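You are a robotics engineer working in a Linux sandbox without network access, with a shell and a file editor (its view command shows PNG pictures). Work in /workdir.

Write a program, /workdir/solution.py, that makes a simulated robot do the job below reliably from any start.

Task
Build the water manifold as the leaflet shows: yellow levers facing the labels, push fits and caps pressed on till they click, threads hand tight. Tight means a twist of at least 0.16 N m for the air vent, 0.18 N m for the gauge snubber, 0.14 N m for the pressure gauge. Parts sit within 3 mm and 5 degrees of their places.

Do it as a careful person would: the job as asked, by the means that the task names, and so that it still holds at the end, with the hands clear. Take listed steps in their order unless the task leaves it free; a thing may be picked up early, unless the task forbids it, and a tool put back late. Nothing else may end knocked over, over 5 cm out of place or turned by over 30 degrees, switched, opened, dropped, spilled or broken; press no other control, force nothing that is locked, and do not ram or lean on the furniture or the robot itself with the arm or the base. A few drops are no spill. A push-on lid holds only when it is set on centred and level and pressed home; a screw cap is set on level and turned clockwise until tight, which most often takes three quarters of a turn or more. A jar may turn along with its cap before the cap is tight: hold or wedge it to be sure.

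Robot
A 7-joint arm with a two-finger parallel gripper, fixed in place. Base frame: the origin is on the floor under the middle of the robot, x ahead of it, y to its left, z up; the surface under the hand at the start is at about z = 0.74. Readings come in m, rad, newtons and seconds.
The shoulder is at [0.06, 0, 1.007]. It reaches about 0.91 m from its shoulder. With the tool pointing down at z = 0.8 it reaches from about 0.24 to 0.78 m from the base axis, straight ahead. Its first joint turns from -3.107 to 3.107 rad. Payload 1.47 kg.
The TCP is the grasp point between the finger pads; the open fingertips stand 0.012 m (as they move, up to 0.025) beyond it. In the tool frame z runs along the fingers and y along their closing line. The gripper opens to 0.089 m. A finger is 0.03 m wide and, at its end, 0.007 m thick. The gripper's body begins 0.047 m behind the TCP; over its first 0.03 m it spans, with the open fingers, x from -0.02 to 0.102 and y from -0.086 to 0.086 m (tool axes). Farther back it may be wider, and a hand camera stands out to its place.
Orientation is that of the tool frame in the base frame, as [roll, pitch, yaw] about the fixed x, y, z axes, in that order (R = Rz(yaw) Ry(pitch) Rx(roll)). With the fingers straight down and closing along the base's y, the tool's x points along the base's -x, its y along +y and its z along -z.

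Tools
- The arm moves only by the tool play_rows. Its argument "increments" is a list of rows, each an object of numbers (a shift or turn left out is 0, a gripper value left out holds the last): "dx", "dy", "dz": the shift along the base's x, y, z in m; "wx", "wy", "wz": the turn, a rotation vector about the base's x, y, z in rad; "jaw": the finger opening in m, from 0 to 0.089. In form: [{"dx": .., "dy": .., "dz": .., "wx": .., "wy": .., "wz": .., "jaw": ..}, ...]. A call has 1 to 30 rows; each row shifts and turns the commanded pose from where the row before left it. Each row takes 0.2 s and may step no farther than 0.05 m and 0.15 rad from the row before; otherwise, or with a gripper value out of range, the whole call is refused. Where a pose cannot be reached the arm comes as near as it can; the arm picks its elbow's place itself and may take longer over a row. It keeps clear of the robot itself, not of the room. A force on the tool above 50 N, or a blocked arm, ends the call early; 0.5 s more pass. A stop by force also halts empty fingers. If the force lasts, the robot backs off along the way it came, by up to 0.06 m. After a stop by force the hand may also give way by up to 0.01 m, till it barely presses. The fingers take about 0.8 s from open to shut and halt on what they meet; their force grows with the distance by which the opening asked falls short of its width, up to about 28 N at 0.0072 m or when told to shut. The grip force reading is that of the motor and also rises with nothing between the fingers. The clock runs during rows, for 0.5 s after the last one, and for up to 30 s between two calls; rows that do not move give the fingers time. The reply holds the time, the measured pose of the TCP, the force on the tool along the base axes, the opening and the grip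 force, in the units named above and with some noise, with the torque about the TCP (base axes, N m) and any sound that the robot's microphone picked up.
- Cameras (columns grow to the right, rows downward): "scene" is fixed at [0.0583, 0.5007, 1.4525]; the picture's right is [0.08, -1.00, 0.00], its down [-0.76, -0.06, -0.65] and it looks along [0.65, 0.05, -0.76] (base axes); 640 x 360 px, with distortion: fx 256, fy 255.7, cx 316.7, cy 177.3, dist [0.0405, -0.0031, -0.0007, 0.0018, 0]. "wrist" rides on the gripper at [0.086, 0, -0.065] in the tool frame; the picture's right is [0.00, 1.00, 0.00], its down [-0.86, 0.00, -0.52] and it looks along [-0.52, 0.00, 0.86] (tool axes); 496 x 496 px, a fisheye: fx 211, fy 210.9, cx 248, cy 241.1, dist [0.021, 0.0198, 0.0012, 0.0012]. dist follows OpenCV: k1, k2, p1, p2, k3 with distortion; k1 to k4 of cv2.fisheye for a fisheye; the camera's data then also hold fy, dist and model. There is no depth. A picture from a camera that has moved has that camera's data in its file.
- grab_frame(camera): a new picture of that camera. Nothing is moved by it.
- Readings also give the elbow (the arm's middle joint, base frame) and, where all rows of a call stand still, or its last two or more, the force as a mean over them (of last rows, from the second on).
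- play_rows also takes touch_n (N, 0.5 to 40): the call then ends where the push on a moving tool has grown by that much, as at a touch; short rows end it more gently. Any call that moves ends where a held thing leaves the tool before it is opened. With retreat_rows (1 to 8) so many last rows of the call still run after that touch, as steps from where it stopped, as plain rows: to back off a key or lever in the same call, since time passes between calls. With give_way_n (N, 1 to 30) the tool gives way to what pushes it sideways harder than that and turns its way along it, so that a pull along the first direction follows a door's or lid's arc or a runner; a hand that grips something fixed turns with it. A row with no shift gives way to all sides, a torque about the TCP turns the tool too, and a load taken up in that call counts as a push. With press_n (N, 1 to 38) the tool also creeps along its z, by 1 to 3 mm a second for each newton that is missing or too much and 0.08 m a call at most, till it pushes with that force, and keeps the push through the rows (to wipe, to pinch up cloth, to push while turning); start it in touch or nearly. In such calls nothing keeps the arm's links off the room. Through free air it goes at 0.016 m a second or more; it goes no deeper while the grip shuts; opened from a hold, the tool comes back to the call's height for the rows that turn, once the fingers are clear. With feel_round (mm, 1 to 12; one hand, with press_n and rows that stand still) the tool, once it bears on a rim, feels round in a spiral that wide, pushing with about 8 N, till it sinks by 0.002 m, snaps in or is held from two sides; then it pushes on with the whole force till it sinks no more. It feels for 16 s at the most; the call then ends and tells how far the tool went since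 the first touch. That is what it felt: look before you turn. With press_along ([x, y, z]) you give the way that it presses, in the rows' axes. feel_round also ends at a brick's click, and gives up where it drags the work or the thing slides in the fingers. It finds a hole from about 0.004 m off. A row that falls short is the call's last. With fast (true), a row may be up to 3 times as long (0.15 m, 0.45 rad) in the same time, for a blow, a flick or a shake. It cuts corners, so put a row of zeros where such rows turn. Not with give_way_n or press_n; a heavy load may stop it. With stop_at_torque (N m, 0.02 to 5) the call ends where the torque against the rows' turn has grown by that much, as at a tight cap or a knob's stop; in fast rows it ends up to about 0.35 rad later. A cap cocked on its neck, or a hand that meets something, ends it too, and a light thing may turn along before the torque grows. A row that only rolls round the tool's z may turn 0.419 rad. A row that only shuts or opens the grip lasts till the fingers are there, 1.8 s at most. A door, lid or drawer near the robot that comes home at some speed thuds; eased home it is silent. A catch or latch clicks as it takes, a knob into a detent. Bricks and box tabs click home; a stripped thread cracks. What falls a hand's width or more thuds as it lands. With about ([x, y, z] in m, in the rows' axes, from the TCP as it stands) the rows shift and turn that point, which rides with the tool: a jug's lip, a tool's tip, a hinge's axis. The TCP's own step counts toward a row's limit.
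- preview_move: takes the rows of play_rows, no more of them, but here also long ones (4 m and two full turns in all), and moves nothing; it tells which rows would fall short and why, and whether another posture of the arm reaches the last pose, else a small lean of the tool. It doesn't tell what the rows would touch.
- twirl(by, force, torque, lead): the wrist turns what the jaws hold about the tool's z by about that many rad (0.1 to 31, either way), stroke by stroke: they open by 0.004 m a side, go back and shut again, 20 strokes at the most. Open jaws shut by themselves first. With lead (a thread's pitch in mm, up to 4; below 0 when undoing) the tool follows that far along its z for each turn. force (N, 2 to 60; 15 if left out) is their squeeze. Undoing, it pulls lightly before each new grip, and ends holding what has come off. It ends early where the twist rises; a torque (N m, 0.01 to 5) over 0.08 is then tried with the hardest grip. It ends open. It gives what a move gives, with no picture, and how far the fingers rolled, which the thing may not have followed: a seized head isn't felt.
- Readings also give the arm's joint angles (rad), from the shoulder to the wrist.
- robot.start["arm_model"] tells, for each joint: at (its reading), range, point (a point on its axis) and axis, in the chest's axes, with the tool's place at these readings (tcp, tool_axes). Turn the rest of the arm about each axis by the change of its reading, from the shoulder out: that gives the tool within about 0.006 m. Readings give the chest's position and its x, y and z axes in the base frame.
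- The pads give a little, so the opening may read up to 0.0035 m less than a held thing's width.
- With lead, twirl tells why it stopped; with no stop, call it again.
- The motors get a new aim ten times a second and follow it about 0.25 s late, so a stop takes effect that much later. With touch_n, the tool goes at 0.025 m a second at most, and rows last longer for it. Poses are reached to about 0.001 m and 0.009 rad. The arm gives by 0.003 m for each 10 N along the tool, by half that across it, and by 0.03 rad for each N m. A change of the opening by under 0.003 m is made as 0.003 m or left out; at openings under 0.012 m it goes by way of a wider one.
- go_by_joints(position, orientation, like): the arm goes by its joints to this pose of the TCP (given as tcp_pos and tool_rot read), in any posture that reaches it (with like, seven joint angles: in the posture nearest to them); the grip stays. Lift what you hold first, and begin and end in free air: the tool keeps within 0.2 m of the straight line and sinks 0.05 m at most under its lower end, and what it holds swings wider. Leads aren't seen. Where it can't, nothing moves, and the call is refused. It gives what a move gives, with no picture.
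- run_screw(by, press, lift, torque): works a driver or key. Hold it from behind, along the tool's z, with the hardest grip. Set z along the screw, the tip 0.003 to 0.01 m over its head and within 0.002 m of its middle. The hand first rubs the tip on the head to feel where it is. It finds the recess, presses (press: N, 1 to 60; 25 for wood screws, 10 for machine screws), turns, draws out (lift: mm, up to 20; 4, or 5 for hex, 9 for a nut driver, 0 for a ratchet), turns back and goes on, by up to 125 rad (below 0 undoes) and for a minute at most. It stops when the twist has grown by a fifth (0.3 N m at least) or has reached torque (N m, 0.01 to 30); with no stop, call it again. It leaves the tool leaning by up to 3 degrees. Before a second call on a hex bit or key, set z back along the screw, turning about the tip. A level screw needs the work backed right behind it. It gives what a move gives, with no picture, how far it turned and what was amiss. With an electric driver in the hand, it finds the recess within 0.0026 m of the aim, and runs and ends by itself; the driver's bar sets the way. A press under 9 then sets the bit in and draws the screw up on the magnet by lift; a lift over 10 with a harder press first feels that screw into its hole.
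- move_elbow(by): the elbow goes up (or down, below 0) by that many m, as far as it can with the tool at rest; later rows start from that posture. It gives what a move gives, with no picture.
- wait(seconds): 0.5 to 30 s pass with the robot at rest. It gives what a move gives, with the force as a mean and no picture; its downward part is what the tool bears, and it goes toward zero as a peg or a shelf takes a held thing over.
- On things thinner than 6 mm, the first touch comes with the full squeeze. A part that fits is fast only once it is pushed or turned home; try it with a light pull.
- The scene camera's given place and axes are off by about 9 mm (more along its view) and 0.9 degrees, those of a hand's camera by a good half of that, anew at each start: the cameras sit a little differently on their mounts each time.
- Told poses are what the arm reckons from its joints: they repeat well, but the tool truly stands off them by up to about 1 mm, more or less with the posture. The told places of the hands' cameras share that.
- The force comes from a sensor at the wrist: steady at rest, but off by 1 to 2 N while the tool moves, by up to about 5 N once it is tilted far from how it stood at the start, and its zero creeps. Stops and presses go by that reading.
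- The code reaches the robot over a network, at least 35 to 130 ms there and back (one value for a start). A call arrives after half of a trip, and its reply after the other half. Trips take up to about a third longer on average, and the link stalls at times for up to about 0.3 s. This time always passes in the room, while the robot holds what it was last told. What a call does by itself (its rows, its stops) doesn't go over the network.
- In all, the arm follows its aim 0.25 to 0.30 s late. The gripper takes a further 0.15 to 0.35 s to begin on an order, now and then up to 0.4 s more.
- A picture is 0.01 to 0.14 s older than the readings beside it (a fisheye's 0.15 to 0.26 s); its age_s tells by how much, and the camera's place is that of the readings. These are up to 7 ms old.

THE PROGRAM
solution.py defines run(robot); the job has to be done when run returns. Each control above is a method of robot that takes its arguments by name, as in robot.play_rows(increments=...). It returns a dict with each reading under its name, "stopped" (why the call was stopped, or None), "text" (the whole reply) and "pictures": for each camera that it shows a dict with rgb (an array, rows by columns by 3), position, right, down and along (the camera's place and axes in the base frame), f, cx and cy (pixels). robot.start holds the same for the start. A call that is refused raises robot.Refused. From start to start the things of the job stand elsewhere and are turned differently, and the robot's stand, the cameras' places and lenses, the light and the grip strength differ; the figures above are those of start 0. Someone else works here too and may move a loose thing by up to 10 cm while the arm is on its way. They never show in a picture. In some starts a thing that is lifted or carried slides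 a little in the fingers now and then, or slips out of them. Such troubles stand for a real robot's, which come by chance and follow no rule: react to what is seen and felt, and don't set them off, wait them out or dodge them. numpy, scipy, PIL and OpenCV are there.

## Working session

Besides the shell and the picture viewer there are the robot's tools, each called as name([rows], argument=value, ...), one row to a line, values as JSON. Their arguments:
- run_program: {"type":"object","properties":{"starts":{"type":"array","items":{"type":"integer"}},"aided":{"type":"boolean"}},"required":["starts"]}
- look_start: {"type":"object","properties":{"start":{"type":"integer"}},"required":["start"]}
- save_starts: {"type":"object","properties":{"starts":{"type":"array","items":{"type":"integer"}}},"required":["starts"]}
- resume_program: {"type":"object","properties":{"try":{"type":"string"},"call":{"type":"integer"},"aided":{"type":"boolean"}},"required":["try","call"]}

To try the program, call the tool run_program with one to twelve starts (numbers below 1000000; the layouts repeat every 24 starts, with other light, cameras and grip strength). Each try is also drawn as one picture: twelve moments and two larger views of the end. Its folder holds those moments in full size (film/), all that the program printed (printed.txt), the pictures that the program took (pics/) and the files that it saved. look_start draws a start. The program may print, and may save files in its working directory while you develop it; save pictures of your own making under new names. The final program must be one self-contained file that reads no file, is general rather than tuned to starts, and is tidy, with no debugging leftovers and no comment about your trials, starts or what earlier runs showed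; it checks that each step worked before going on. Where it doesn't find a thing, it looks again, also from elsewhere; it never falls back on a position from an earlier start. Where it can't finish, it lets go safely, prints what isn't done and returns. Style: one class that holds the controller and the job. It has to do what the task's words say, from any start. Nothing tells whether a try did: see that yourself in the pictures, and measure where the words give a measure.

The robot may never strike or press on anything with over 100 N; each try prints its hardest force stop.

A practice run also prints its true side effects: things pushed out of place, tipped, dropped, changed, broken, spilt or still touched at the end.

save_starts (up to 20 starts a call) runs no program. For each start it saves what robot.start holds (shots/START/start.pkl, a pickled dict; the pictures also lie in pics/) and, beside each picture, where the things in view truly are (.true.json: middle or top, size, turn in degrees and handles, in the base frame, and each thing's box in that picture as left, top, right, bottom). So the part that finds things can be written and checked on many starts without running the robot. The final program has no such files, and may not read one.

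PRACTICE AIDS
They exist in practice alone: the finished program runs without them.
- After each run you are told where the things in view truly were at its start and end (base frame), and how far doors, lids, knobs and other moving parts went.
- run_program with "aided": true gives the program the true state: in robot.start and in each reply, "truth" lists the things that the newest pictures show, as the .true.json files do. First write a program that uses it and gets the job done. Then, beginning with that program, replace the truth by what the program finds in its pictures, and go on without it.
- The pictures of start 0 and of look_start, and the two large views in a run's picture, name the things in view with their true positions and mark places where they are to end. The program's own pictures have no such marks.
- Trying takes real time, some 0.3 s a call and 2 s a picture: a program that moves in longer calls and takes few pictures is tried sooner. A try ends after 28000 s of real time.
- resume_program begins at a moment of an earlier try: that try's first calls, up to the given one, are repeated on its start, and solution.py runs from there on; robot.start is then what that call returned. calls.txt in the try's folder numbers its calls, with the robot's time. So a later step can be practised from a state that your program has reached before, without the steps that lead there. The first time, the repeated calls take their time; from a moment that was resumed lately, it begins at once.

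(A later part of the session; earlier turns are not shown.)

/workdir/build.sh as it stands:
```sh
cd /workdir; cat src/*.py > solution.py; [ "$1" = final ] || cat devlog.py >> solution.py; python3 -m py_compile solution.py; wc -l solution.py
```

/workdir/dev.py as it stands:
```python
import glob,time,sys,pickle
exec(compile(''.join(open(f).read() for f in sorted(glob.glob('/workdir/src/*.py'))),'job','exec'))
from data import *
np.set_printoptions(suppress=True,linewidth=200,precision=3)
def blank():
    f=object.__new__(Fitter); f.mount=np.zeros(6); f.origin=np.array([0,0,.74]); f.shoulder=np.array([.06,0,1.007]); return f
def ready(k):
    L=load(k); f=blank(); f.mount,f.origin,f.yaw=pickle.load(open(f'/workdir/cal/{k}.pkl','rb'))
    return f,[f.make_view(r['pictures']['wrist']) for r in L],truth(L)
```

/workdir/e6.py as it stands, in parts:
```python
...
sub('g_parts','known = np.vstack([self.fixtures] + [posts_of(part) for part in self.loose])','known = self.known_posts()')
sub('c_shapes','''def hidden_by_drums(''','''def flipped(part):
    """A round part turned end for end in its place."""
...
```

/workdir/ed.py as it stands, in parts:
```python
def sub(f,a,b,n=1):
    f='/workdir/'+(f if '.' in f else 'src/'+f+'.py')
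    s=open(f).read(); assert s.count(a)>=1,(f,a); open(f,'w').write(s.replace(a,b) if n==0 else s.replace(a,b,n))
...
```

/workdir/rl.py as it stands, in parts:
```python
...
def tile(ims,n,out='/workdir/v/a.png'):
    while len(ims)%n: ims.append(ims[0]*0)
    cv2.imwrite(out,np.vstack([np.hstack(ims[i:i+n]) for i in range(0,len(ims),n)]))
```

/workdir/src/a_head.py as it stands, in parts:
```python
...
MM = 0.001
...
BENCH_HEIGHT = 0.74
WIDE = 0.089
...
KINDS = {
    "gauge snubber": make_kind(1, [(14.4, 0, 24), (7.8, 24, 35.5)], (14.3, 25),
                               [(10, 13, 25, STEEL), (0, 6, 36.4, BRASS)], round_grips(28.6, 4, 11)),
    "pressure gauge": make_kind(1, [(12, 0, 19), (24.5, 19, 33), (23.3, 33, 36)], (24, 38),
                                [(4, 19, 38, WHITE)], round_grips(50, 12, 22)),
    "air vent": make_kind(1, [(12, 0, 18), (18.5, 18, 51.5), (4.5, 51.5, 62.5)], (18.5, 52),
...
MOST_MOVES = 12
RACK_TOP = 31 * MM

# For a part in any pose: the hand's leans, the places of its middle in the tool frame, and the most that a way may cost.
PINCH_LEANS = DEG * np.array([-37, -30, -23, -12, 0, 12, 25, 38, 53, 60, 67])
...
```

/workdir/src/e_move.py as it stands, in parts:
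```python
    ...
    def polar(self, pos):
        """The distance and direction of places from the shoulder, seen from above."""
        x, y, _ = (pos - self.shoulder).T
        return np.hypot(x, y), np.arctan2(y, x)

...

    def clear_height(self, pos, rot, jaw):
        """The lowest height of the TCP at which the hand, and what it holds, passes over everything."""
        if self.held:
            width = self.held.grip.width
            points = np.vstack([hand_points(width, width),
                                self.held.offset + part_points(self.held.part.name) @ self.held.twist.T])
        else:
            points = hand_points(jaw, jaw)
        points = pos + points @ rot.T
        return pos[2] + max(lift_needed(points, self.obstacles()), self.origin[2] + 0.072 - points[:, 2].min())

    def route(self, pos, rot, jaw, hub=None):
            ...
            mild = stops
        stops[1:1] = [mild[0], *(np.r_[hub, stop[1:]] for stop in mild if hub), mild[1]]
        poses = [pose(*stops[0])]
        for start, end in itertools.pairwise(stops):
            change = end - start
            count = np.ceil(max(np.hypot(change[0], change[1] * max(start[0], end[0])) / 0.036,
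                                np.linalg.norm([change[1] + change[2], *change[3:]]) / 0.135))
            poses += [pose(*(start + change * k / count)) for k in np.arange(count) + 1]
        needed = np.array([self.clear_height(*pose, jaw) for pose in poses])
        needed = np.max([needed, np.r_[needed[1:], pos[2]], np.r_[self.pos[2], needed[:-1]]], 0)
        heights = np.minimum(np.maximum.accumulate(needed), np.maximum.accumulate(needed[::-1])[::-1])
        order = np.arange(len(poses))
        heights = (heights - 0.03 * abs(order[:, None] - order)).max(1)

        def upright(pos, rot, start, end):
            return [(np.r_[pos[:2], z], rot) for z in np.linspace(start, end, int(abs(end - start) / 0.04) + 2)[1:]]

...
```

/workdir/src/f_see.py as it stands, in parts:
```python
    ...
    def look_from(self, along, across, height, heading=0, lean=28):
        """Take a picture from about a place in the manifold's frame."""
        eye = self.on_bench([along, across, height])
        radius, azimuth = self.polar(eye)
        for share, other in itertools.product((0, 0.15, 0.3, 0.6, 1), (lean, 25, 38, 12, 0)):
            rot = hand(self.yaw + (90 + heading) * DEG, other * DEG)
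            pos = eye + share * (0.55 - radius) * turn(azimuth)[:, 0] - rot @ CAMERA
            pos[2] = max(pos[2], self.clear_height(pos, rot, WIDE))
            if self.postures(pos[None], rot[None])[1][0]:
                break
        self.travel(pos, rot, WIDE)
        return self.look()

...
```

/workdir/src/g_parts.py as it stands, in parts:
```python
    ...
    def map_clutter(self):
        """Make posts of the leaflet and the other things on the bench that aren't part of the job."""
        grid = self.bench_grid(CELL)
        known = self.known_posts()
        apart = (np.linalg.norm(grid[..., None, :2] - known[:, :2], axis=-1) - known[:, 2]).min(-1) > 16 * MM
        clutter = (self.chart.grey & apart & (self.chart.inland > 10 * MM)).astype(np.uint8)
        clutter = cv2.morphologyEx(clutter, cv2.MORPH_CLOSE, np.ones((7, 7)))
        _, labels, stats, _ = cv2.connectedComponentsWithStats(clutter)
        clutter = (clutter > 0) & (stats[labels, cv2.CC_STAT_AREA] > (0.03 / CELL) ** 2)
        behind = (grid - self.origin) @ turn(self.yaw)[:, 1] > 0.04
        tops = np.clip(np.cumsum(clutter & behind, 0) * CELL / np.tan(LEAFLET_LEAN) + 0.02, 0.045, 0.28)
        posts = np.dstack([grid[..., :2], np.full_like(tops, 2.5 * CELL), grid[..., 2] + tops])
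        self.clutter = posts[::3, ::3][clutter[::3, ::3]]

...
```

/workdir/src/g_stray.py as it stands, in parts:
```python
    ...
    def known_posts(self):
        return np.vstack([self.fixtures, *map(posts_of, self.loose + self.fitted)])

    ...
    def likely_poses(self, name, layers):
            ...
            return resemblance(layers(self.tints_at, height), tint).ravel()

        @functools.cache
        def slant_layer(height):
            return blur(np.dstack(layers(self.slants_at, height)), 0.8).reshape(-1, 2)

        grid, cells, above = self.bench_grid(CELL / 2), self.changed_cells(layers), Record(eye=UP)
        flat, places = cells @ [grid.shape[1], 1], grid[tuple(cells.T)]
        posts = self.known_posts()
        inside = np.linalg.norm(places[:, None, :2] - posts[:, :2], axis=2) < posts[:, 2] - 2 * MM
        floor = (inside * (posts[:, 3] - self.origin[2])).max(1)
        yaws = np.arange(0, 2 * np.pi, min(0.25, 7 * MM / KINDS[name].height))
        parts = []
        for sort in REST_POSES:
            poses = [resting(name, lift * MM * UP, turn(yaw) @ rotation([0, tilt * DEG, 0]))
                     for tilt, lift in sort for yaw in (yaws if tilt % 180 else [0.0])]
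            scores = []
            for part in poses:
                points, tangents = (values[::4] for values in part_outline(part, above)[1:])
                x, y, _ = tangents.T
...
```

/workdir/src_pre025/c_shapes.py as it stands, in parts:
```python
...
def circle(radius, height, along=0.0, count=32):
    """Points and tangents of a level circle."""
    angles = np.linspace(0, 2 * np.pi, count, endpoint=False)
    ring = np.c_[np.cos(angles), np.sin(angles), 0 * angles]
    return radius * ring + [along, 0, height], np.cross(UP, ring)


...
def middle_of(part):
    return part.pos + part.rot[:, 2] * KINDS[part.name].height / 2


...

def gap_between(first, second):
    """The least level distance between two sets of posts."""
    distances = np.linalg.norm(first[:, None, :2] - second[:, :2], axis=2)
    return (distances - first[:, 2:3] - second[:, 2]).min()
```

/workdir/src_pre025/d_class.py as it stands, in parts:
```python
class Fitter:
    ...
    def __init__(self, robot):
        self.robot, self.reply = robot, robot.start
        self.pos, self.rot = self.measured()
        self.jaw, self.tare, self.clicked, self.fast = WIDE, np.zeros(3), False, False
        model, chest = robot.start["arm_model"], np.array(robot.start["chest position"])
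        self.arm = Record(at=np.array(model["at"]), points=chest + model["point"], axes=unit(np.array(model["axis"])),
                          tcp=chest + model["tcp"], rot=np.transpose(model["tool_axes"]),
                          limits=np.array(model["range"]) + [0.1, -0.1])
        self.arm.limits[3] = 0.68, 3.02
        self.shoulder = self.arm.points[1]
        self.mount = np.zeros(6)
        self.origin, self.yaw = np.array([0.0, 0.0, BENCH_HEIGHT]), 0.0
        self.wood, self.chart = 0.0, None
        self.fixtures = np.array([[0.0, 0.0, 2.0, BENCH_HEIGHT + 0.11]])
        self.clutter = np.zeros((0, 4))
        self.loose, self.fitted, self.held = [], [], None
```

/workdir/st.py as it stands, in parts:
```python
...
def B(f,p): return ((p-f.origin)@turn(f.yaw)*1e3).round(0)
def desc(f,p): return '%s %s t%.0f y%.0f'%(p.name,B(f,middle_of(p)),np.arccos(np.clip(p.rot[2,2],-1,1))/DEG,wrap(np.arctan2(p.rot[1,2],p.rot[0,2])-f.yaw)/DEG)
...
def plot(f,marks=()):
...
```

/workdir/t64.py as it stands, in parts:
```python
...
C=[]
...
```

```bash
cd /workdir && cat src/i_job.py
```

```text
    # ---- Handling parts ----

    def in_hand(self):
        """The held part, placed by the tool's measured pose."""
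        tcp, rot = self.measured()
        part = self.held.part
        part.pos, part.rot = tcp + rot @ self.held.offset, rot @ self.held.twist
        return part

    def hold(self, part, grip):
        """Note how a part sits between the closed fingers."""
        tcp, rot = self.measured()
        offset, twist = (part.pos - tcp) @ rot, rot.T @ part.rot
        offset[1] = -(twist @ grip.centre)[1]
        self.held = Record(part=part, grip=grip, offset=offset, twist=twist)

    def tool_for(self, pos, rot):
        """The tool's pose that gives the held part a pose."""
        tool = rot @ self.held.twist.T
        return pos - tool @ self.held.offset, tool

    def hover(self, pos, rot):
        self.approach(np.r_[pos[:2], max(pos[2] + 0.05, self.clear_height(pos, rot, WIDE))], rot, WIDE)

    def unmoved(self, part, views, slack):
        """Whether some views show a part where it is thought to be."""
        twin = Record(**vars(part))
        if self.locate(twin, views, 6 * MM) < SURE:
            return False
        self.face(twin, views)
        return (np.linalg.norm(twin.pos - part.pos) < slack
                and abs(wrap(heading_of(twin.rot) - heading_of(part.rot))) < (8 if part.name == "valve" else 1.5) * DEG)

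    def grasp(self, part, grip, pos, rot):
        """From above a part, go down to a pose and close the fingers on it."""
        gap = grip.width + SLACK
        above = np.r_[pos[:2], min(self.pos[2], self.clear_height(pos, rot, gap) - 0.01)]
        self.play(self.line(above, rot) + [gap], gap)
        self.settle(pos)
        if self.shift((pos[2] - self.measured()[0][2]) * UP, touch_n=5) and self.measured()[0][2] > pos[2] + 3 * MM:
            raise Trouble(f"the hand met something on its way to the {part.name}")
        self.play([0.0])
        if not grip.least - 3.5 * MM < self.reply["finger_gap"] < grip.width + 3.5 * MM:
            raise Trouble(f"the fingers didn't get the {part.name}")
        self.hold(part, grip)

    def pick(self, way):
        """Make sure that a part is still there, in doubt from several sides, and take it."""
        part = way.part
        self.hover(way.tcp, way.tool)
        if not way.grip.pinch and not self.unmoved(part, [self.look()], 2.5 * MM):
            if not self.unmoved(part, self.look_round(part.pos + KINDS[part.name].height * UP), 1.5 * MM):
                raise Trouble(f"the {part.name} isn't where it was")
            self.hover(way.tcp, way.tool)
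        self.grasp(part, way.grip, way.tcp, way.tool)
        self.loose = [other for other in self.loose if other is not part]
        self.held.origin = Record(**vars(part))
        self.play(self.line(self.pos + 0.028 * UP, step=0.01))

    def check_hold(self):
        """See how the part sits in the fingers now; it may have slid or turned."""
        self.look()
        self.tare = np.array(self.reply["ft_force"])

    def lower(self, height):
        """Lower the held part till it touches or its foot is at a height; return how far above that it is."""
        self.shift((height - self.in_hand().pos[2]) * UP, touch_n=4)
        return self.in_hand().pos[2] - height

    def bring(self, pos, rot, height):
        """Carry the held part to some height above a place, lower it gently and line it up just above that place."""
        self.approach(*self.tool_for(pos + height * UP, rot))
        self.check_hold()
        self.play(self.line(*self.tool_for(pos + height * UP, rot)))
        if self.lower(pos[2] + 4 * MM) > 2 * MM:
            self.shift(4 * MM * UP)
        self.settle(pos, self.held.offset)

    def put_down(self, spot):
        """Set the held part on the bench or in its rack; one that was pinched has to be looked for afterwards."""
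        foot, pinched = KINDS[self.held.part.name].foot, self.held.grip.pinch
        if foot and not pinched:
            self.enter(np.r_[spot.pos[:2], self.origin[2] + RACK_TOP], spot.rot, RACK_TOP - foot)
        else:
            self.bring(spot.pos, spot.rot, 0.066)
        if self.lower(spot.pos[2] - 10 * MM) > 25 * MM:
            self.clutter = np.vstack([self.clutter, [*middle_of(self.in_hand())[:2], 0.02, lowest(self.in_hand())]])
            raise Trouble("the spot isn't free")
        self.ease()
        part = self.in_hand()
        self.let_go()
        if pinched:
            self.play(self.line(self.pos + 0.08 * UP, step=0.015))
        else:
            part.pos[2], part.rot = spot.pos[2], turn(heading_of(part.rot))
            self.loose.append(part)

    # ---- Fitting ----

    def press(self, depth, force=PUSH):
        """Push straight down in steps, till a click, the force, or depth is passed; then ease off."""
        start = self.measured()[0]
        for _ in range(25):
            load, moved = self.load(), self.measured()[0] - start
            if self.clicked or load[2] > force or moved[2] < -depth:
                break
            aside = np.clip(0.3 * MM * load[:2] - 0.3 * moved[:2], -2 * MM, 2 * MM)
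            self.shift(np.r_[aside, -MM * np.clip((force + 3 - load[2]) / 3, 1.5, 4)])
        self.ease()

    def enter(self, mouth, rot, depth):
        """Start the held part into or onto a mouth; where it lands on the rim, lift it and try close by."""
        self.bring(mouth, rot, 0.03)
        self.clicked, level, heights = False, self.measured()[0][2], {}
        for _ in PROBES:
            rim, best = max([mouth[2], *heights.values()]), min(heights, key=heights.get, default=None)
            probe = best if heights and heights[best] < rim - BITE else PROBES[len(heights)]
            if heights:
                self.shift((level - self.measured()[0][2]) * UP)
                self.settle(mouth + turn(hand_heading(self.rot)) @ [*probe, 0], self.held.offset)
            left = self.lower(mouth[2] - depth)
            if left > depth - BITE - MM:
                self.press(left, 7)
            heights[probe] = self.in_hand().pos[2]
            if self.clicked or heights[probe] < rim - BITE:
                return
            level = max(level, self.measured()[0][2] + 3 * MM)
        raise Trouble(f"the {self.held.part.name} doesn't go on")

    def press_from_above(self, seat, rise):
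        """Push a part home with the fingertips on its top; it stands rise above its home."""
        top = self.seated(seat).pos + (KINDS[seat.name].height + rise) * UP
        gap = {"valve": 14 * MM, "label bar": 22 * MM}.get(seat.name, 0.0)
        posts = self.obstacles(self.fitted[-1])
        posts = posts[np.linalg.norm(posts[:, :2] - top[:2], axis=1) > 0.01]
        for lean, heading in itertools.product(np.array([25, 38, 12]) * DEG, np.array([90, 75, 105, 60, 120]) * DEG):
            rot = hand(self.yaw + heading, lean)
            pos = top - rot @ [-14 * MM, 0, fingertip(gap)]
            if self.has_room(pos, rot, gap, posts):
                break
        else:
            raise Trouble(f"the top of the {seat.name} is out of reach")
        self.travel(pos + 0.012 * UP, rot, gap)
        self.settle(pos)
        self.tare, self.clicked = np.array(self.reply["ft_force"]), False
        touched = self.shift(-(0.018 + rise) * UP, touch_n=5)
        self.press(self.measured()[0][2] - pos[2] + rise + 8 * MM)
        self.shift(0.02 * UP)
        if not touched:
            raise Trouble(f"the {seat.name} can't be felt on its seat")

    def screw_on(self, seat, stroke):
        """Turn the held part clockwise, stroke by stroke, till it is hand tight."""
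        def swing(start, end):
            angles = np.linspace(start, end, int(abs(end - start) / 0.13) + 2)[1:]
            sinks = THREAD_LEAD * (done + np.maximum(angles, start)) / (2 * np.pi)
            return [(centre + turn(-angle) @ (pos - centre) - sink * UP, turn(-angle) @ rot)
                    for angle, sink in zip(angles, sinks)]

        centre, held, (pos, rot) = self.in_hand().pos, self.held, self.measured()
        idle, done, angle, patience, hard_steps = self.reply["wrist_torque"][2], 0.0, 0.0, 0, 0
        while done + angle < MOST_TURNS * 2 * np.pi:
            if angle > stroke - 2 * DEG:
                self.held = None
                self.play([held.grip.width + SLACK, *swing(angle, 0.0), 0.0])
                self.held, done, angle = held, done + angle, 0.0
            if patience:
                self.play(swing(angle, angle + 3 * DEG))
                angle, patience = angle + 3 * DEG, patience - 1
            else:
                patience = 6 * self.play(swing(angle, stroke), stop_at_torque=0.2)
                angle = wrap(hand_heading(rot) - hand_heading(self.rot))
            twist = self.reply["wrist_torque"][2] - idle
            hard_steps += twist > seat.twist + SPARE_TWIST / 2
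            if twist > seat.twist + SPARE_TWIST or hard_steps > 8:
                self.ease()
                return done + angle
            if twist > 0.16:
                patience = 4
        raise Trouble(f"the {seat.name} doesn't get tight")

    def take_hold(self, seat, part):
        """Grip a part that sits on its seat so that it can be turned there; return the way to do so."""
        others = self.obstacles(self.fitted[SEATS.index(seat)])
        way = self.plan(part, part if seat.twist else self.seated(seat), others, sweep=seat.twist > 0)
        if not way:
            raise Trouble(f"the {seat.name} is out of reach")
        rot = turn(heading_of(way.rot) - heading_of(part.rot)) @ way.tool if seat.twist else way.tool
        pos = tcp_at(part, way.grip, rot)
        self.hover(pos, rot)
        self.tare = np.array(self.reply["ft_force"])
        self.grasp(part, way.grip, pos, rot)
        return way

    def slide_on(self, way):
        """Lower the bar along the risers till the palm is just above them."""
        self.play(self.line(*self.tool_for(way.pos + 0.011 * UP, way.low_rot), step=0.005), touch_n=6)
        self.ease()

    def square_lever(self, seat):
        """See to it that the lever of the valve on a seat faces the labels."""
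        for attempt in range(ATTEMPTS):
            valve, home = self.see_seat(seat), self.seated(seat)
            if abs(wrap(heading_of(valve.rot) - self.yaw)) < (2.0 + 0.5 * attempt) * DEG:
                return
            valve.pos = home.pos
            self.take_hold(seat, valve)
            self.play(self.line(*self.tool_for(self.in_hand().pos, home.rot)))
            self.let_go()
        raise Trouble("a lever doesn't stay facing the labels")

    def see_seat(self, seat):
        """Look at a seat from the front, and lay its part's outline on what is there."""
        part = self.seated(seat)
        view = self.look_from(seat.along, -0.10, seat.home + KINDS[seat.name].height + 0.12, 0)
        for span in (12 * MM, 3 * MM):
            part.sureness = self.adjust(part, [view], [span * UP, 2 * MM * part.rot[:, 0]])
        if part.name == "label bar":
            part.sureness = self.label_likeness(part, view) ** 2
        else:
            part.sureness *= self.likeness(part, [view])
        if part.name == "valve":
            for span in (20 * DEG, 3 * DEG):
                self.adjust(part, [view], turns=[span * UP], lever=True)
        return part

    def inspect(self, seat):
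        part = self.see_seat(seat)
        if part.sureness < SURE:
            raise Trouble(f"the {seat.name} isn't to be seen on its seat")
        return part

    def install(self, seat, way):
        """Put the held part on its seat, and fasten it as far as the grip can."""
        self.enter(self.on_bench([seat.along, 0, seat.entry]), way.rot, min(seat.entry - seat.home, 0.022))
        if seat.twist:
            self.screw_on(seat, way.stroke)
        elif seat.name == "label bar":
            self.slide_on(way)
        else:
            self.press(self.in_hand().pos[2] - way.pos[2] + 9 * MM)
        self.fast = self.clicked or seat.twist > 0
        self.let_go()
        self.fitted.append(self.seated(seat, 0.01))

    def finish(self, seat):
        """Check the part that was last put on, and do what it still lacks."""
        part = self.inspect(seat)
        rise = max(0.0, part.pos[2] - self.seated(seat).pos[2])
        if seat.twist and not self.fast:
            self.screw_on(seat, self.take_hold(seat, part).stroke)
            self.let_go()
        elif not self.fast and (seat.name != "label bar" or rise > 2 * MM):
            self.press_from_above(seat, rise)
            if not self.clicked and self.inspect(seat).pos[2] > self.seated(seat).pos[2] + 2.5 * MM:
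                raise Trouble(f"the {seat.name} doesn't go home")
        self.fast = True
        self.fitted[-1] = self.seated(seat)
        if seat.name == "valve" or "riser" in seat.name:
            self.square_lever(next(other for other in SEATS if (other.name, other.along) == ("valve", seat.along)))

    # ---- The job ----

    def surveys(self, *views):
        """Views of the whole bench; then, if more are wanted, these and as many from other places."""
        for aside, turned in ((0.0, 0), (0.04, -35)):
            views = [*views, *(self.look_from(x + aside, y + aside, z, heading + turned * np.sign(heading or 1), lean)
                               for x, y, z, heading, lean in SURVEY[::-1 if turned else 1])]
            yield views
            if not any(map(self.missing, KINDS)):
                return

    def take_stock(self):
        """Find the manifold, the parts and whatever else stands on the bench."""
        for views in self.surveys(self.find_manifold()):
            if not self.chart:
                self.calibrate(views)
                if self.fit_manifold(views) < SURE:
                    raise Trouble("the manifold's stubs aren't to be seen")
                self.map_bench(views)
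            self.loose = []
            self.loose = self.find_parts(views, self.layers_of(views))
        self.chart.parts = [Record(**vars(part)) for part in self.loose]
        self.fixtures = np.vstack([self.manifold_posts(), self.rack_posts()])
        self.map_clutter()

    def look_again(self):
        """See which parts still stand where they stood, and search for the others."""
        for number, views in enumerate(self.surveys()):
            kept = [number > 0 or self.stands(part) and self.unmoved(part, self.nearest(views, part), 1.5 * MM)
                    for part in self.loose]
            guesses = [part for part, keep in zip(self.loose, kept) if not keep]
            self.loose, layers = list(itertools.compress(self.loose, kept)), self.layers_of(views)
            found = self.find_parts(views, layers)
            self.loose += [part for part in found if part.name not in SKINS]
            self.find_strays(views, [part for part in guesses + found if part.name in SKINS], layers)
        rack = self.rack_posts()
        if len(rack) and max(gap_between(post[None], self.fixtures) for post in rack) > 0:
            self.fixtures = np.vstack([self.manifold_posts(), rack])

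    def get_clear(self):
        """Stand down what is in the hand, or leave it where it is stuck, and lift the hand."""
        self.ease()
        if self.held and not self.shift(0.03 * UP, touch_n=12):
            back = self.held.grip.pinch or KINDS[self.held.part.name].foot
            self.put_down(self.held.origin if back else self.plan_down())
        else:
            self.ease()
            self.let_go()
        self.shift(0.08 * UP, touch_n=15)

    def recover(self, step):
        """Get clear after a mishap; unless the step's part is on its seat, look at the bench anew."""
        self.fast &= len(self.fitted) > step
        self.get_clear()
        self.fitted[step:] = [self.seated(SEATS[step], 0.02)]
        try:
            self.inspect(SEATS[step])
        except Trouble:
            self.fitted.pop()
            self.look_again()

    def fetch(self, seat):
        """Take a part for a seat, standing parts up or moving them aside first if need be; return the way to fit it."""
        for _ in range(MOST_MOVES):
            way = self.next_move(seat)
            self.pick(way)
            if np.linalg.norm((way.pos - self.seated(seat).pos)[:2]) < 3 * MM:
                return way
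            self.put_down(way)
            if way.grip.pinch:
                self.look_again()
        raise Trouble(f"no {seat.name} can be got at")

    def fit(self, step):
        seat = SEATS[step]
        for attempt in range(ATTEMPTS):
            try:
                if attempt:
                    self.recover(step)
                if len(self.fitted) == step:
                    self.install(seat, self.fetch(seat))
                return self.finish(seat)
            except (Trouble, self.robot.Refused) as trouble:
                print(f"Trouble with the {seat.name}: {trouble}.")
        raise Trouble(f"the {seat.name} couldn't be fitted")

    def run(self):
        step = 0
        try:
            self.take_stock()
            for step in range(len(SEATS)):
                self.fit(step)
            print("The manifold is built.")
        except (Trouble, self.robot.Refused) as trouble:
            print(f"Stopped: {trouble}. Not done: {', '.join(seat.name for seat in SEATS[step:])}.")
            self.get_clear()
        self.look_from(0, -0.16, 0.34, 0)


def run(robot):
    Fitter(robot).run()
```

```bash
cd /workdir && cat ed.py st.py t64.py devlog.py devslip.py; cat t63.py
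```

```text
def sub(f,a,b,n=1):
    f='/workdir/'+(f if '.' in f else 'src/'+f+'.py')
    s=open(f).read(); assert s.count(a)>=1,(f,a); open(f,'w').write(s.replace(a,b) if n==0 else s.replace(a,b,n))
def method(f,name,new):
    import re
    f='/workdir/src/'+f+'.py'; s=open(f).read()
    m=re.search(r'(    @\w+\n)?    def '+name+r'\(.*?\n(?=\n    (def |@|# )|\n\n|\Z)',s,re.S); assert m,name
    s=s[:m.start()]+new.strip('\n')+'\n'+s[m.end():] if new else s[:m.start()]+s[m.end()+1:]
    open(f,'w').write(s)
# saved states of a run
from rl import *
START=pickle.load(open(sorted(glob.glob('shots/*/start.pkl'))[0],'rb'))
def states(run):
    L=[]
    with open(f'/workdir/runs/{run}/states.pkl','rb') as o:
        while 1:
            try: L.append(pickle.load(o))
            except EOFError: return L
def at(run,n):
    d=min(states(run),key=lambda d:abs(d['n']-n)); f=Fitter(Record(start=START)); vars(f).update(d); return f
def B(f,p): return ((p-f.origin)@turn(f.yaw)*1e3).round(0)
def desc(f,p): return '%s %s t%.0f y%.0f'%(p.name,B(f,middle_of(p)),np.arccos(np.clip(p.rot[2,2],-1,1))/DEG,wrap(np.arctan2(p.rot[1,2],p.rot[0,2])-f.yaw)/DEG)
def say(f,w):
    if not w: return 'NONE'
    s='%s > %s tilt %.0f lean %.0f head %.0f c%.1f'%(desc(f,w.part),B(f,w.pos),np.arccos(np.clip(w.rot[2,2],-1,1))/DEG,np.arcsin(w.tool[2,0])/DEG,wrap(hand_heading(w.tool)-f.yaw-np.pi/2)/DEG,w.cost)
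    return s+(' PINCH end %.0f'%(w.end_lean/DEG) if w.grip and w.grip.pinch else '')
def plot(f,marks=()):
    im=np.full((700,860,3),255,np.uint8)
    P=f.obstacles(); P=P[np.argsort(P[:,3])]
    for x,y,r,t in P:
        u,n,_=B(f,np.array([x,y,0])); c=int(np.clip(230-(t-f.origin[2])*1100,0,230)); cv2.circle(im,(int(u+430),int(300-n)),int(r*1e3),(c,c,c),-1)
    for p in f.loose:
        if not f.stands(p) or any(p is q for q in marks):
            for x,y,r,t in posts_of(p): u,n,_=B(f,np.array([x,y,0])); cv2.circle(im,(int(u+430),int(300-n)),int(r*1e3),(0,0,255),-1)
    return im[100:640]
from st import *
import t52
C=[]
for run,n,name in (('025_start121',1712,'blue riser'),('025_start125',1469,'test cap'),('025_start122',1348,'vent cap'),('025_start120',2151,'test cap'),('025_start124',701,'air vent'),('025_start124',1623,'red riser')):
    f=at(run,n); C.append((run,f,[p for p in f.loose if p.name==name][-1]))
for k in range(73,79):
    f=t52.load_case(k); C+=[(k,f,p) for p in f.loose if p.name!='label bar' and not f.stands(p) and B(f,middle_of(p))[0]<350]
if __name__=='__main__':
  for i,(k,f,p) in list(enumerate(C))[int(sys.argv[1])::2]:
    t0=time.time(); w=f.plan_rescue(p); print(i,k,say(f,w) if w else desc(f,p)+' NONE','roll %.0f'%(np.arcsin(w.tool[2,1])/DEG) if w else '','%.0fs'%(time.time()-t0),flush=True)


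# ======== development only ========
import pickle as _pk, time as _tm, traceback as _tb
_F = open('trace.txt', 'w', buffering=1); _PICS = []; _N = [0]
np.set_printoptions(suppress=True, linewidth=250, precision=1)
_SKIP = ('t','mean force','stops so far','tcp_pos','tool_rot','ft_force','wrist_torque','finger_gap','gripper_force','joint angles','elbow','chest position','chest axes',"joints allow a turn about the tool's z of")
def _B(s, p): return (p - s.origin) @ turn(s.yaw) * 1e3
def _L(s, *a): print('%d %.0f' % (_N[0], s.reply['t']), *a, file=_F)
def _P(s, p): return '%s %s yaw %.1f tilt %.1f' % (p.name, _B(s, p.pos), wrap(heading_of(p.rot) - s.yaw) / DEG, np.arccos(min(1, p.rot[2, 2])) / DEG)
class _Rb:
    def __init__(s, robot): s.r = robot; s.start = robot.start; s.Refused = robot.Refused; s.f = None
    def __getattr__(s, n):
        def call(**k):
            r = getattr(s.r, n)(**k); _N[0] += 1; f = s.f
            if n == 'grab_frame':
                p = dict(r['pictures'][k['camera']]); p['rgb'] = cv2.imencode('.png', p['rgb'])[1]
                with open('pics.pkl', 'ab') as o: _pk.dump(dict(n=_N[0], pic=p, truth=r.get('truth'), reply={a: b for a, b in f.reply.items() if a != 'truth'}, held=f.held, mount=f.mount, origin=f.origin, yaw=f.yaw, wood=f.wood), o)
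                if f.held and r.get('truth'):
                    q = f.in_hand(); mid = q.pos + q.rot @ [0, -.0045 * (q.name == 'valve'), KINDS[q.name].height / 2]
                    t = min(r['truth'], key=lambda t: np.linalg.norm(np.array(t.get('centre', [9, 9, 9])) - mid))
                    if np.linalg.norm(t['centre'] - mid) < .03: _L(f, 'TRUE', t['name'], 'off', (t['centre'] - mid) @ turn(hand_heading(f.rot)) * 1e3, 'yaw %.1f' % (wrap(t['yaw'] * DEG - heading_of(q.rot)) / DEG), 'tilt', t['tilt'])
            elif r.get('truth') and False: pass
            if n == 'grab_frame' and r.get('truth') and not f.held:
                f.levers = {int(round((_B(f, t['centre'])[0] + 103) / 50)): round(wrap(t['yaw'] * DEG - f.yaw) / DEG) for t in r['truth'] if 'valve' in t['name'] and abs(_B(f, t['centre'])[1]) < 8 and abs(_B(f, t['centre'])[0]) < 120}
            if n == 'grab_frame': pass
            elif n != 'wait' or 'heard' in r['text']:
                t = np.array(r['tcp_pos']); R = Rotation.from_euler('xyz', r['tool_rot']).as_matrix()
                ex = [l[:260] for l in r['text'].split('\n') if l.split(':')[0] not in _SKIP]
                print('    %d %.1f' % (_N[0], r['t']), len(k.get('increments', ())), {a: b for a, b in k.items() if a not in ('increments', 'position', 'orientation', 'like')} or '',
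                      ('foot %s' % _B(f, t + R @ f.held.offset)) if f.held else 'tcp %s' % _B(f, t), 'e', (t - f.pos - sum(np.array([w.get(a, 0) for a in ('dx', 'dy', 'dz')]) for w in k.get('increments', ()))) * 1e3, 'F', r['ft_force'] - f.tare, 'T', r['wrist_torque'][2], 'g %.1f' % (r['finger_gap'] * 1e3), 'j3 %.1f' % r['joint angles'][2], ex or '', file=_F)
            return r
        return call
def _wrap(name, before=None, after=None):
    raw = Fitter.__dict__[name]; fn = getattr(Fitter, name)
    def w(s, *a, **k):
        st = before(s, *a) if before else None
        try: r = fn(s, *a, **k)
        except Trouble as e:
            if not hasattr(e, 'told'): e.told = 1; _L(s, 'TROUBLE in', name, e)
            raise
        if after: after(s, r, st, *a)
        return r
    setattr(Fitter, name, w)
def _hold(s): p = s.in_hand(); return p.pos.copy(), p.rot.copy()
def _hold2(s, r, st):
    p = s.in_hand(); R = s.measured()[1]; w = rotation_vector(p.rot @ st[1].T); m = p.rot[:, 2] - st[1][:, 2]; d = p.pos - st[0]; fw = np.cross(UP, R[:, 1])
    _L(s, 'HOLD', p.name, 'str %s foot fw %.1f up %.1f tilt %.1f yaw %.1f' % (r and round(r, 2), d @ fw * 1e3, d[2] * 1e3, w @ R[:, 1] / DEG, w[2] / DEG))
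def _stock(s, r, st, *a):
    _L(s, 'STOCK', len(s.loose), 'origin', (s.origin * 1e3), 'yaw %.2f' % (s.yaw / DEG), 'mount', s.mount * 1e3)
    for p in s.loose: _L(s, '  ', _P(s, p), '%.2f' % p.sureness)
def _loc(s, r, st, p, v, span):
    if len(v) <= 3: _L(s, 'LOCATE', p.name, '%.2f' % r, _B(s, p.pos) - _B(s, st))
_wrap('check_hold', _hold, _hold2)
_wrap('enter', lambda s, *a: _N[0], lambda s, r, st, mouth, *a: _L(s, 'ENTERED calls', _N[0] - st, (s.in_hand().pos - mouth) @ turn(hand_heading(s.rot)) * 1e3))
_wrap('take_stock', None, _stock)
_wrap('locate', lambda s, p, *a: p.pos.copy(), _loc)
def _move(s, w, st, seat):
    g = w.grip; _L(s, 'MOVE', _P(s, w.part), '>', _B(s, w.pos), 'tilt %.0f lean %.0f head %.0f cost %.1f' % (np.arccos(np.clip(w.rot[2, 2], -1, 1)) / DEG, np.arcsin(w.tool[2, 0]) / DEG, wrap(hand_heading(w.tool) - s.yaw - np.pi / 2) / DEG, w.cost),
        'PINCH end %.0f w %.0f' % (w.end_lean / DEG, g.width * 1e3) if g.pinch else 'h %.0f ahead %.0f flat %d' % (g.height * 1e3, g.ahead * 1e3, g.flat))
_wrap('next_move', None, _move)
def _again(s, r, st):
    _L(s, 'AGAIN %.0fs missing' % (_tm.time() - st[1]), {n: s.missing(n) for n in KINDS if s.missing(n)}, [_P(s, p) + ' %.2f' % p.sureness for p in s.loose if not any(p is q for q in st[0])])
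    with open('states.pkl', 'ab') as o: _pk.dump(dict(n=_N[0], **{a: b for a, b in vars(s).items() if a not in ('robot', 'chart', 'reply')}, chart=Record(**{a: b for a, b in vars(s.chart).items() if a not in ('views', 'tints')})), o)
_wrap('look_again', lambda s: (list(s.loose), _tm.time()), _again)
_wrap('see_seat', None, lambda s, r, st, seat: _L(s, 'INSPECT', r and (_P(s, r), 'rise %.1f' % ((r.pos[2] - s.origin[2] - seat.home) * 1e3), '%.2f' % r.sureness), 'clicked', s.clicked, sorted(getattr(s, 'levers', {}).items()) if seat.name == 'valve' else ''))
_wrap('screw_on', None, lambda s, r, st, *a: _L(s, 'SCREWED', r))
for _n in ('pick', 'press', 'press_from_above', 'put_down', 'recover', 'slide_on', 'install', 'fit', 'take_hold', 'straighten', 'look_round', 'square_lever', 'finish'):
    if _n in Fitter.__dict__: _wrap(_n, lambda s, *a, n=_n: n in ('install', 'fit', 'square_lever', 'finish') or _L(s, n))
def run(robot):
    rb = _Rb(robot); f = rb.f = Fitter(rb); t0 = _tm.time()
    try: f.run()
    except Exception: print(_tb.format_exc()[-700:]); _F.write(_tb.format_exc())
    print('real %.0f s' % (_tm.time() - t0))

# practice only: lets go of some parts on the way, to exercise the recovery
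_ODDS = {'gauge snubber': .45, 'pressure gauge': .45, 'air vent': .45, 'vent cap': .5, 'valve': .2, 'red riser': .35, 'blue riser': .3, 'label bar': .5, 'test cap': .25}
_bring = Fitter.bring; _DONE = set(); _RNG = []
def _drop(s, pos, rot, height):
    if not _RNG: _RNG.append(np.random.default_rng(int(abs(s.robot.start['tcp_pos'][1]) * 1e5 + s.robot.start['pictures']['wrist']['rgb'].sum())))
    rng, step = _RNG[0], len(s.fitted)
    if step not in _DONE and pos[2] > s.origin[2] + .05:
        _DONE.add(step)
        if rng.random() < _ODDS[s.held.part.name]:
            poses = s.route(*s.tool_for(pos + height * UP, rot), 0.0); m = 1 + rng.integers(max(1, int(.8 * len(poses))))
            name, width = s.held.part.name, s.held.grip.width
            s.play(poses[:m]); _L(s, 'DROP', m, len(poses), _P(s, s.in_hand())); s.held = None
            s.play([(p + .01 * UP, r) for p, r in poses[m:m + 3]], width + .012); s.play([0.0])
            raise Trouble('dropped the ' + name)
    return _bring(s, pos, rot, height)
Fitter.bring = _drop
from st import *
ims=[]
for run,n,name,pt in (('025_start121',1712,'blue riser',0),('025_start122',2664,'label bar',0),('025_start125',1469,'test cap',0)):
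    f=at(run,n); p=[p for p in f.loose if p.name==name][-1]; print(desc(f,p),f.polar(p.pos),B(f,f.shoulder)); a=plot(f,[p])[:,80:780]
    A=[r for r in pics(run) if n-70<r['n']<=n]; V=[state(r,A[-1])[1] for r in A]; v=f.nearest(V,p,1)[0]
    ims.append(cv2.resize(np.hstack([a[:420],v.lens['rgb'][:420,:,::-1]]),None,fx=.85,fy=.85))
tile(ims,1)
```

```bash
cd /workdir && cp -r src src_026 && cat > /tmp/e.py <<'EOF'
import sys; sys.path.insert(0,'/workdir')
from ed import *
sub('e_move','''    def clear_height(self, pos, rot, jaw):
        """The lowest height of the TCP at which the hand, and what it holds, passes over everything."""''',
'''    def clear_height(self, pos, rot, jaw, floor=OVER_SMALL_PARTS):
        """The lowest height of the TCP at which the hand, and what it holds, passes over everything and a floor."""''')
sub('e_move','self.origin[2] + 0.072 - points','self.origin[2] + floor - points')
sub('e_move','''        needed = np.array([self.clear_height(*pose, jaw) for pose in poses])''',
'''        floor = OVER_SMALL_PARTS if self.held else OVER_RISERS
        needed = np.array([self.clear_height(*pose, jaw, floor) for pose in poses])''')
sub('f_see','''        radius, azimuth = self.polar(eye)
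        for share''','''        radius, azimuth = self.polar(eye)
        floor = OVER_RISERS if any(KINDS[name].foot for name in filter(self.missing, KINDS)) else OVER_SMALL_PARTS
        for share''')
sub('f_see','self.clear_height(pos, rot, WIDE))','self.clear_height(pos, rot, WIDE, floor))')
sub('a_head','RACK_TOP = 31 * MM\n','RACK_TOP = 31 * MM\nOVER_SMALL_PARTS, OVER_RISERS = 80 * MM, 128 * MM\n')
sub('d_class','''        self.fixtures = np.array([[0.0, 0.0, 2.0, BENCH_HEIGHT + 0.11]])
        self.clutter = np.zeros((0, 4))
''','''        self.fixtures = self.clutter = np.zeros((0, 4))
''')
sub('c_shapes','''def gap_between(''','''def tops_near(places, posts, margin):
    """For each place, the top of the highest post within a margin of it, or zero."""
    tops = np.zeros(places.shape[:-1])
    for x, y, radius, top in posts[np.argsort(posts[:, 3])]:
        tops[np.hypot(places[..., 0] - x, places[..., 1] - y) < radius + margin] = top
    return tops


def gap_between(''')
sub('g_parts','''        known = self.known_posts()
        apart = (np.linalg.norm(grid[..., None, :2] - known[:, :2], axis=-1) - known[:, 2]).min(-1) > 16 * MM
''','''        apart = tops_near(grid, self.known_posts(), 16 * MM) == 0
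''')
sub('g_stray','''        posts = self.known_posts()
        inside = np.linalg.norm(places[:, None, :2] - posts[:, :2], axis=2) < posts[:, 2] - 2 * MM
        floor = (inside * (posts[:, 3] - self.origin[2])).max(1)
''','''        floor = tops_near(places, self.known_posts(), -2 * MM) - self.origin[2]
''')
EOF
python3 /tmp/e.py && sh build.sh && cat rl.py && cat t52.py | head -30; ls runs | tail -22
```

```text
1924 solution.py
# loads the pictures of a run
from dev import *
import cv2
def pics(run):
    L=[]
    with open(f'/workdir/runs/{run}/pics.pkl','rb') as o:
        while 1:
            try: r=pickle.load(o)
            except EOFError: break
            r['pic']['rgb']=cv2.imdecode(r['pic']['rgb'],1); L.append(r)
    return L
def state(r,last=None):
    f=blank(); s=last or r; f.mount,f.origin,f.yaw,f.wood=s['mount'],s['origin'],s['yaw'],s['wood']; f.reply=r['reply']; f.held=r['held']
    return f,f.make_view(r['pic'])
def draw(view,sets,box=None,z=3):
    im=view.lens['rgb'][...,::-1].copy(); im=cv2.resize(im,None,fx=z,fy=z,interpolation=cv2.INTER_CUBIC)
    for pts,col in sets:
        for x,y in project(view,pts): cv2.circle(im,(int((x+.5)*z),int((y+.5)*z)),1,col,-1)
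    if box: x0,y0,x1,y1=box; im=im[y0*z:y1*z,x0*z:x1*z]
    return im
def tile(ims,n,out='/workdir/v/a.png'):
    while len(ims)%n: ims.append(ims[0]*0)
    cv2.imwrite(out,np.vstack([np.hstack(ims[i:i+n]) for i in range(0,len(ims),n)]))
from t45 import *
def say(f,w):
    if not w: return 'NONE'
    g=(w.pos-f.origin)@turn(f.yaw)*1e3; m=w.offset+w.twist[:,2]*KINDS[w.part.name].height/2
    return 'tilt %3.0f lean %3.0f>%3.0f w%2.0f m(%3.0f,%3.0f) at (%4.0f,%4.0f,%3.0f) c%.1f'%(np.arccos(np.clip(w.rot[2,2],-1,1))/DEG,np.arcsin(w.tool[2,0])/DEG,w.end_lean/DEG,w.grip.width*1e3,m[0]*1e3,m[2]*1e3,*g,w.cost)
def load_case(k):
    f=Fitter(Record(start=pickle.load(open('shots/0/start.pkl','rb')) if k<0 else START)); d=pickle.load(open('cal/f%s.pkl'%k,'rb')); d.pop('look_round'); d.pop('shoulder'); vars(f).update(d); return f
START=pickle.load(open(sorted(glob.glob('shots/*/start.pkl'))[0],'rb'))
if __name__=='__main__':
  for k in map(int,sys.argv[1:]):
    f=load_case(k)
    for p in list(f.loose):
        if p.name=='label bar' or f.stands(p) or ((middle_of(p)-f.origin)@turn(f.yaw))[0]>.35: continue
        t0=time.time(); w=f.plan_rescue(p); print(k,p.name[-8:],desc(f,p)[:-6],'=>',say(f,w),'%.0fs'%(time.time()-t0),flush=True)
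022_start58
022_start59
023_start73
023_start74
023_start75
023_start76
023_start77
023_start78
024_start100
024_start101
024_start96
024_start97
024_start98
024_start99
025_start120
025_start121
025_start122
025_start123
025_start124
025_start125
026_start120
026_start122
```

```bash
cd /workdir && sed -i 's/OVER_SMALL_PARTS, OVER_RISERS = 80/OVER_SMALL_PARTS, OVER_RISERS = 72/' src/a_head.py && sh build.sh && cat > t65.py <<'EOF'
from t64 import *
ims=[]
for i in (0,1,6,9,10,12,15,23,27,28,29,32,35):
    k,f,p=C[i]; im=plot(f,[p]); u,n,_=B(f,middle_of(p)); im=cv2.copyMakeBorder(im,150,150,150,150,0,value=(255,255,255))
    x,y=int(u+430+150),int(300-n-100+150); c=im[y-120:y+120,x-140:x+140].copy(); cv2.circle(c,(140,120),3,(255,0,0),-1)
    cv2.putText(c,'%d %s'%(i,desc(f,p)),(2,12),0,.38,(200,0,0)); cv2.rectangle(c,(0,0),(279,239),(0,160,0)); ims.append(c)
tile(ims,5)
EOF
export OMP_NUM_THREADS=1; python3 t65.py
```

```text
1924 solution.py
```

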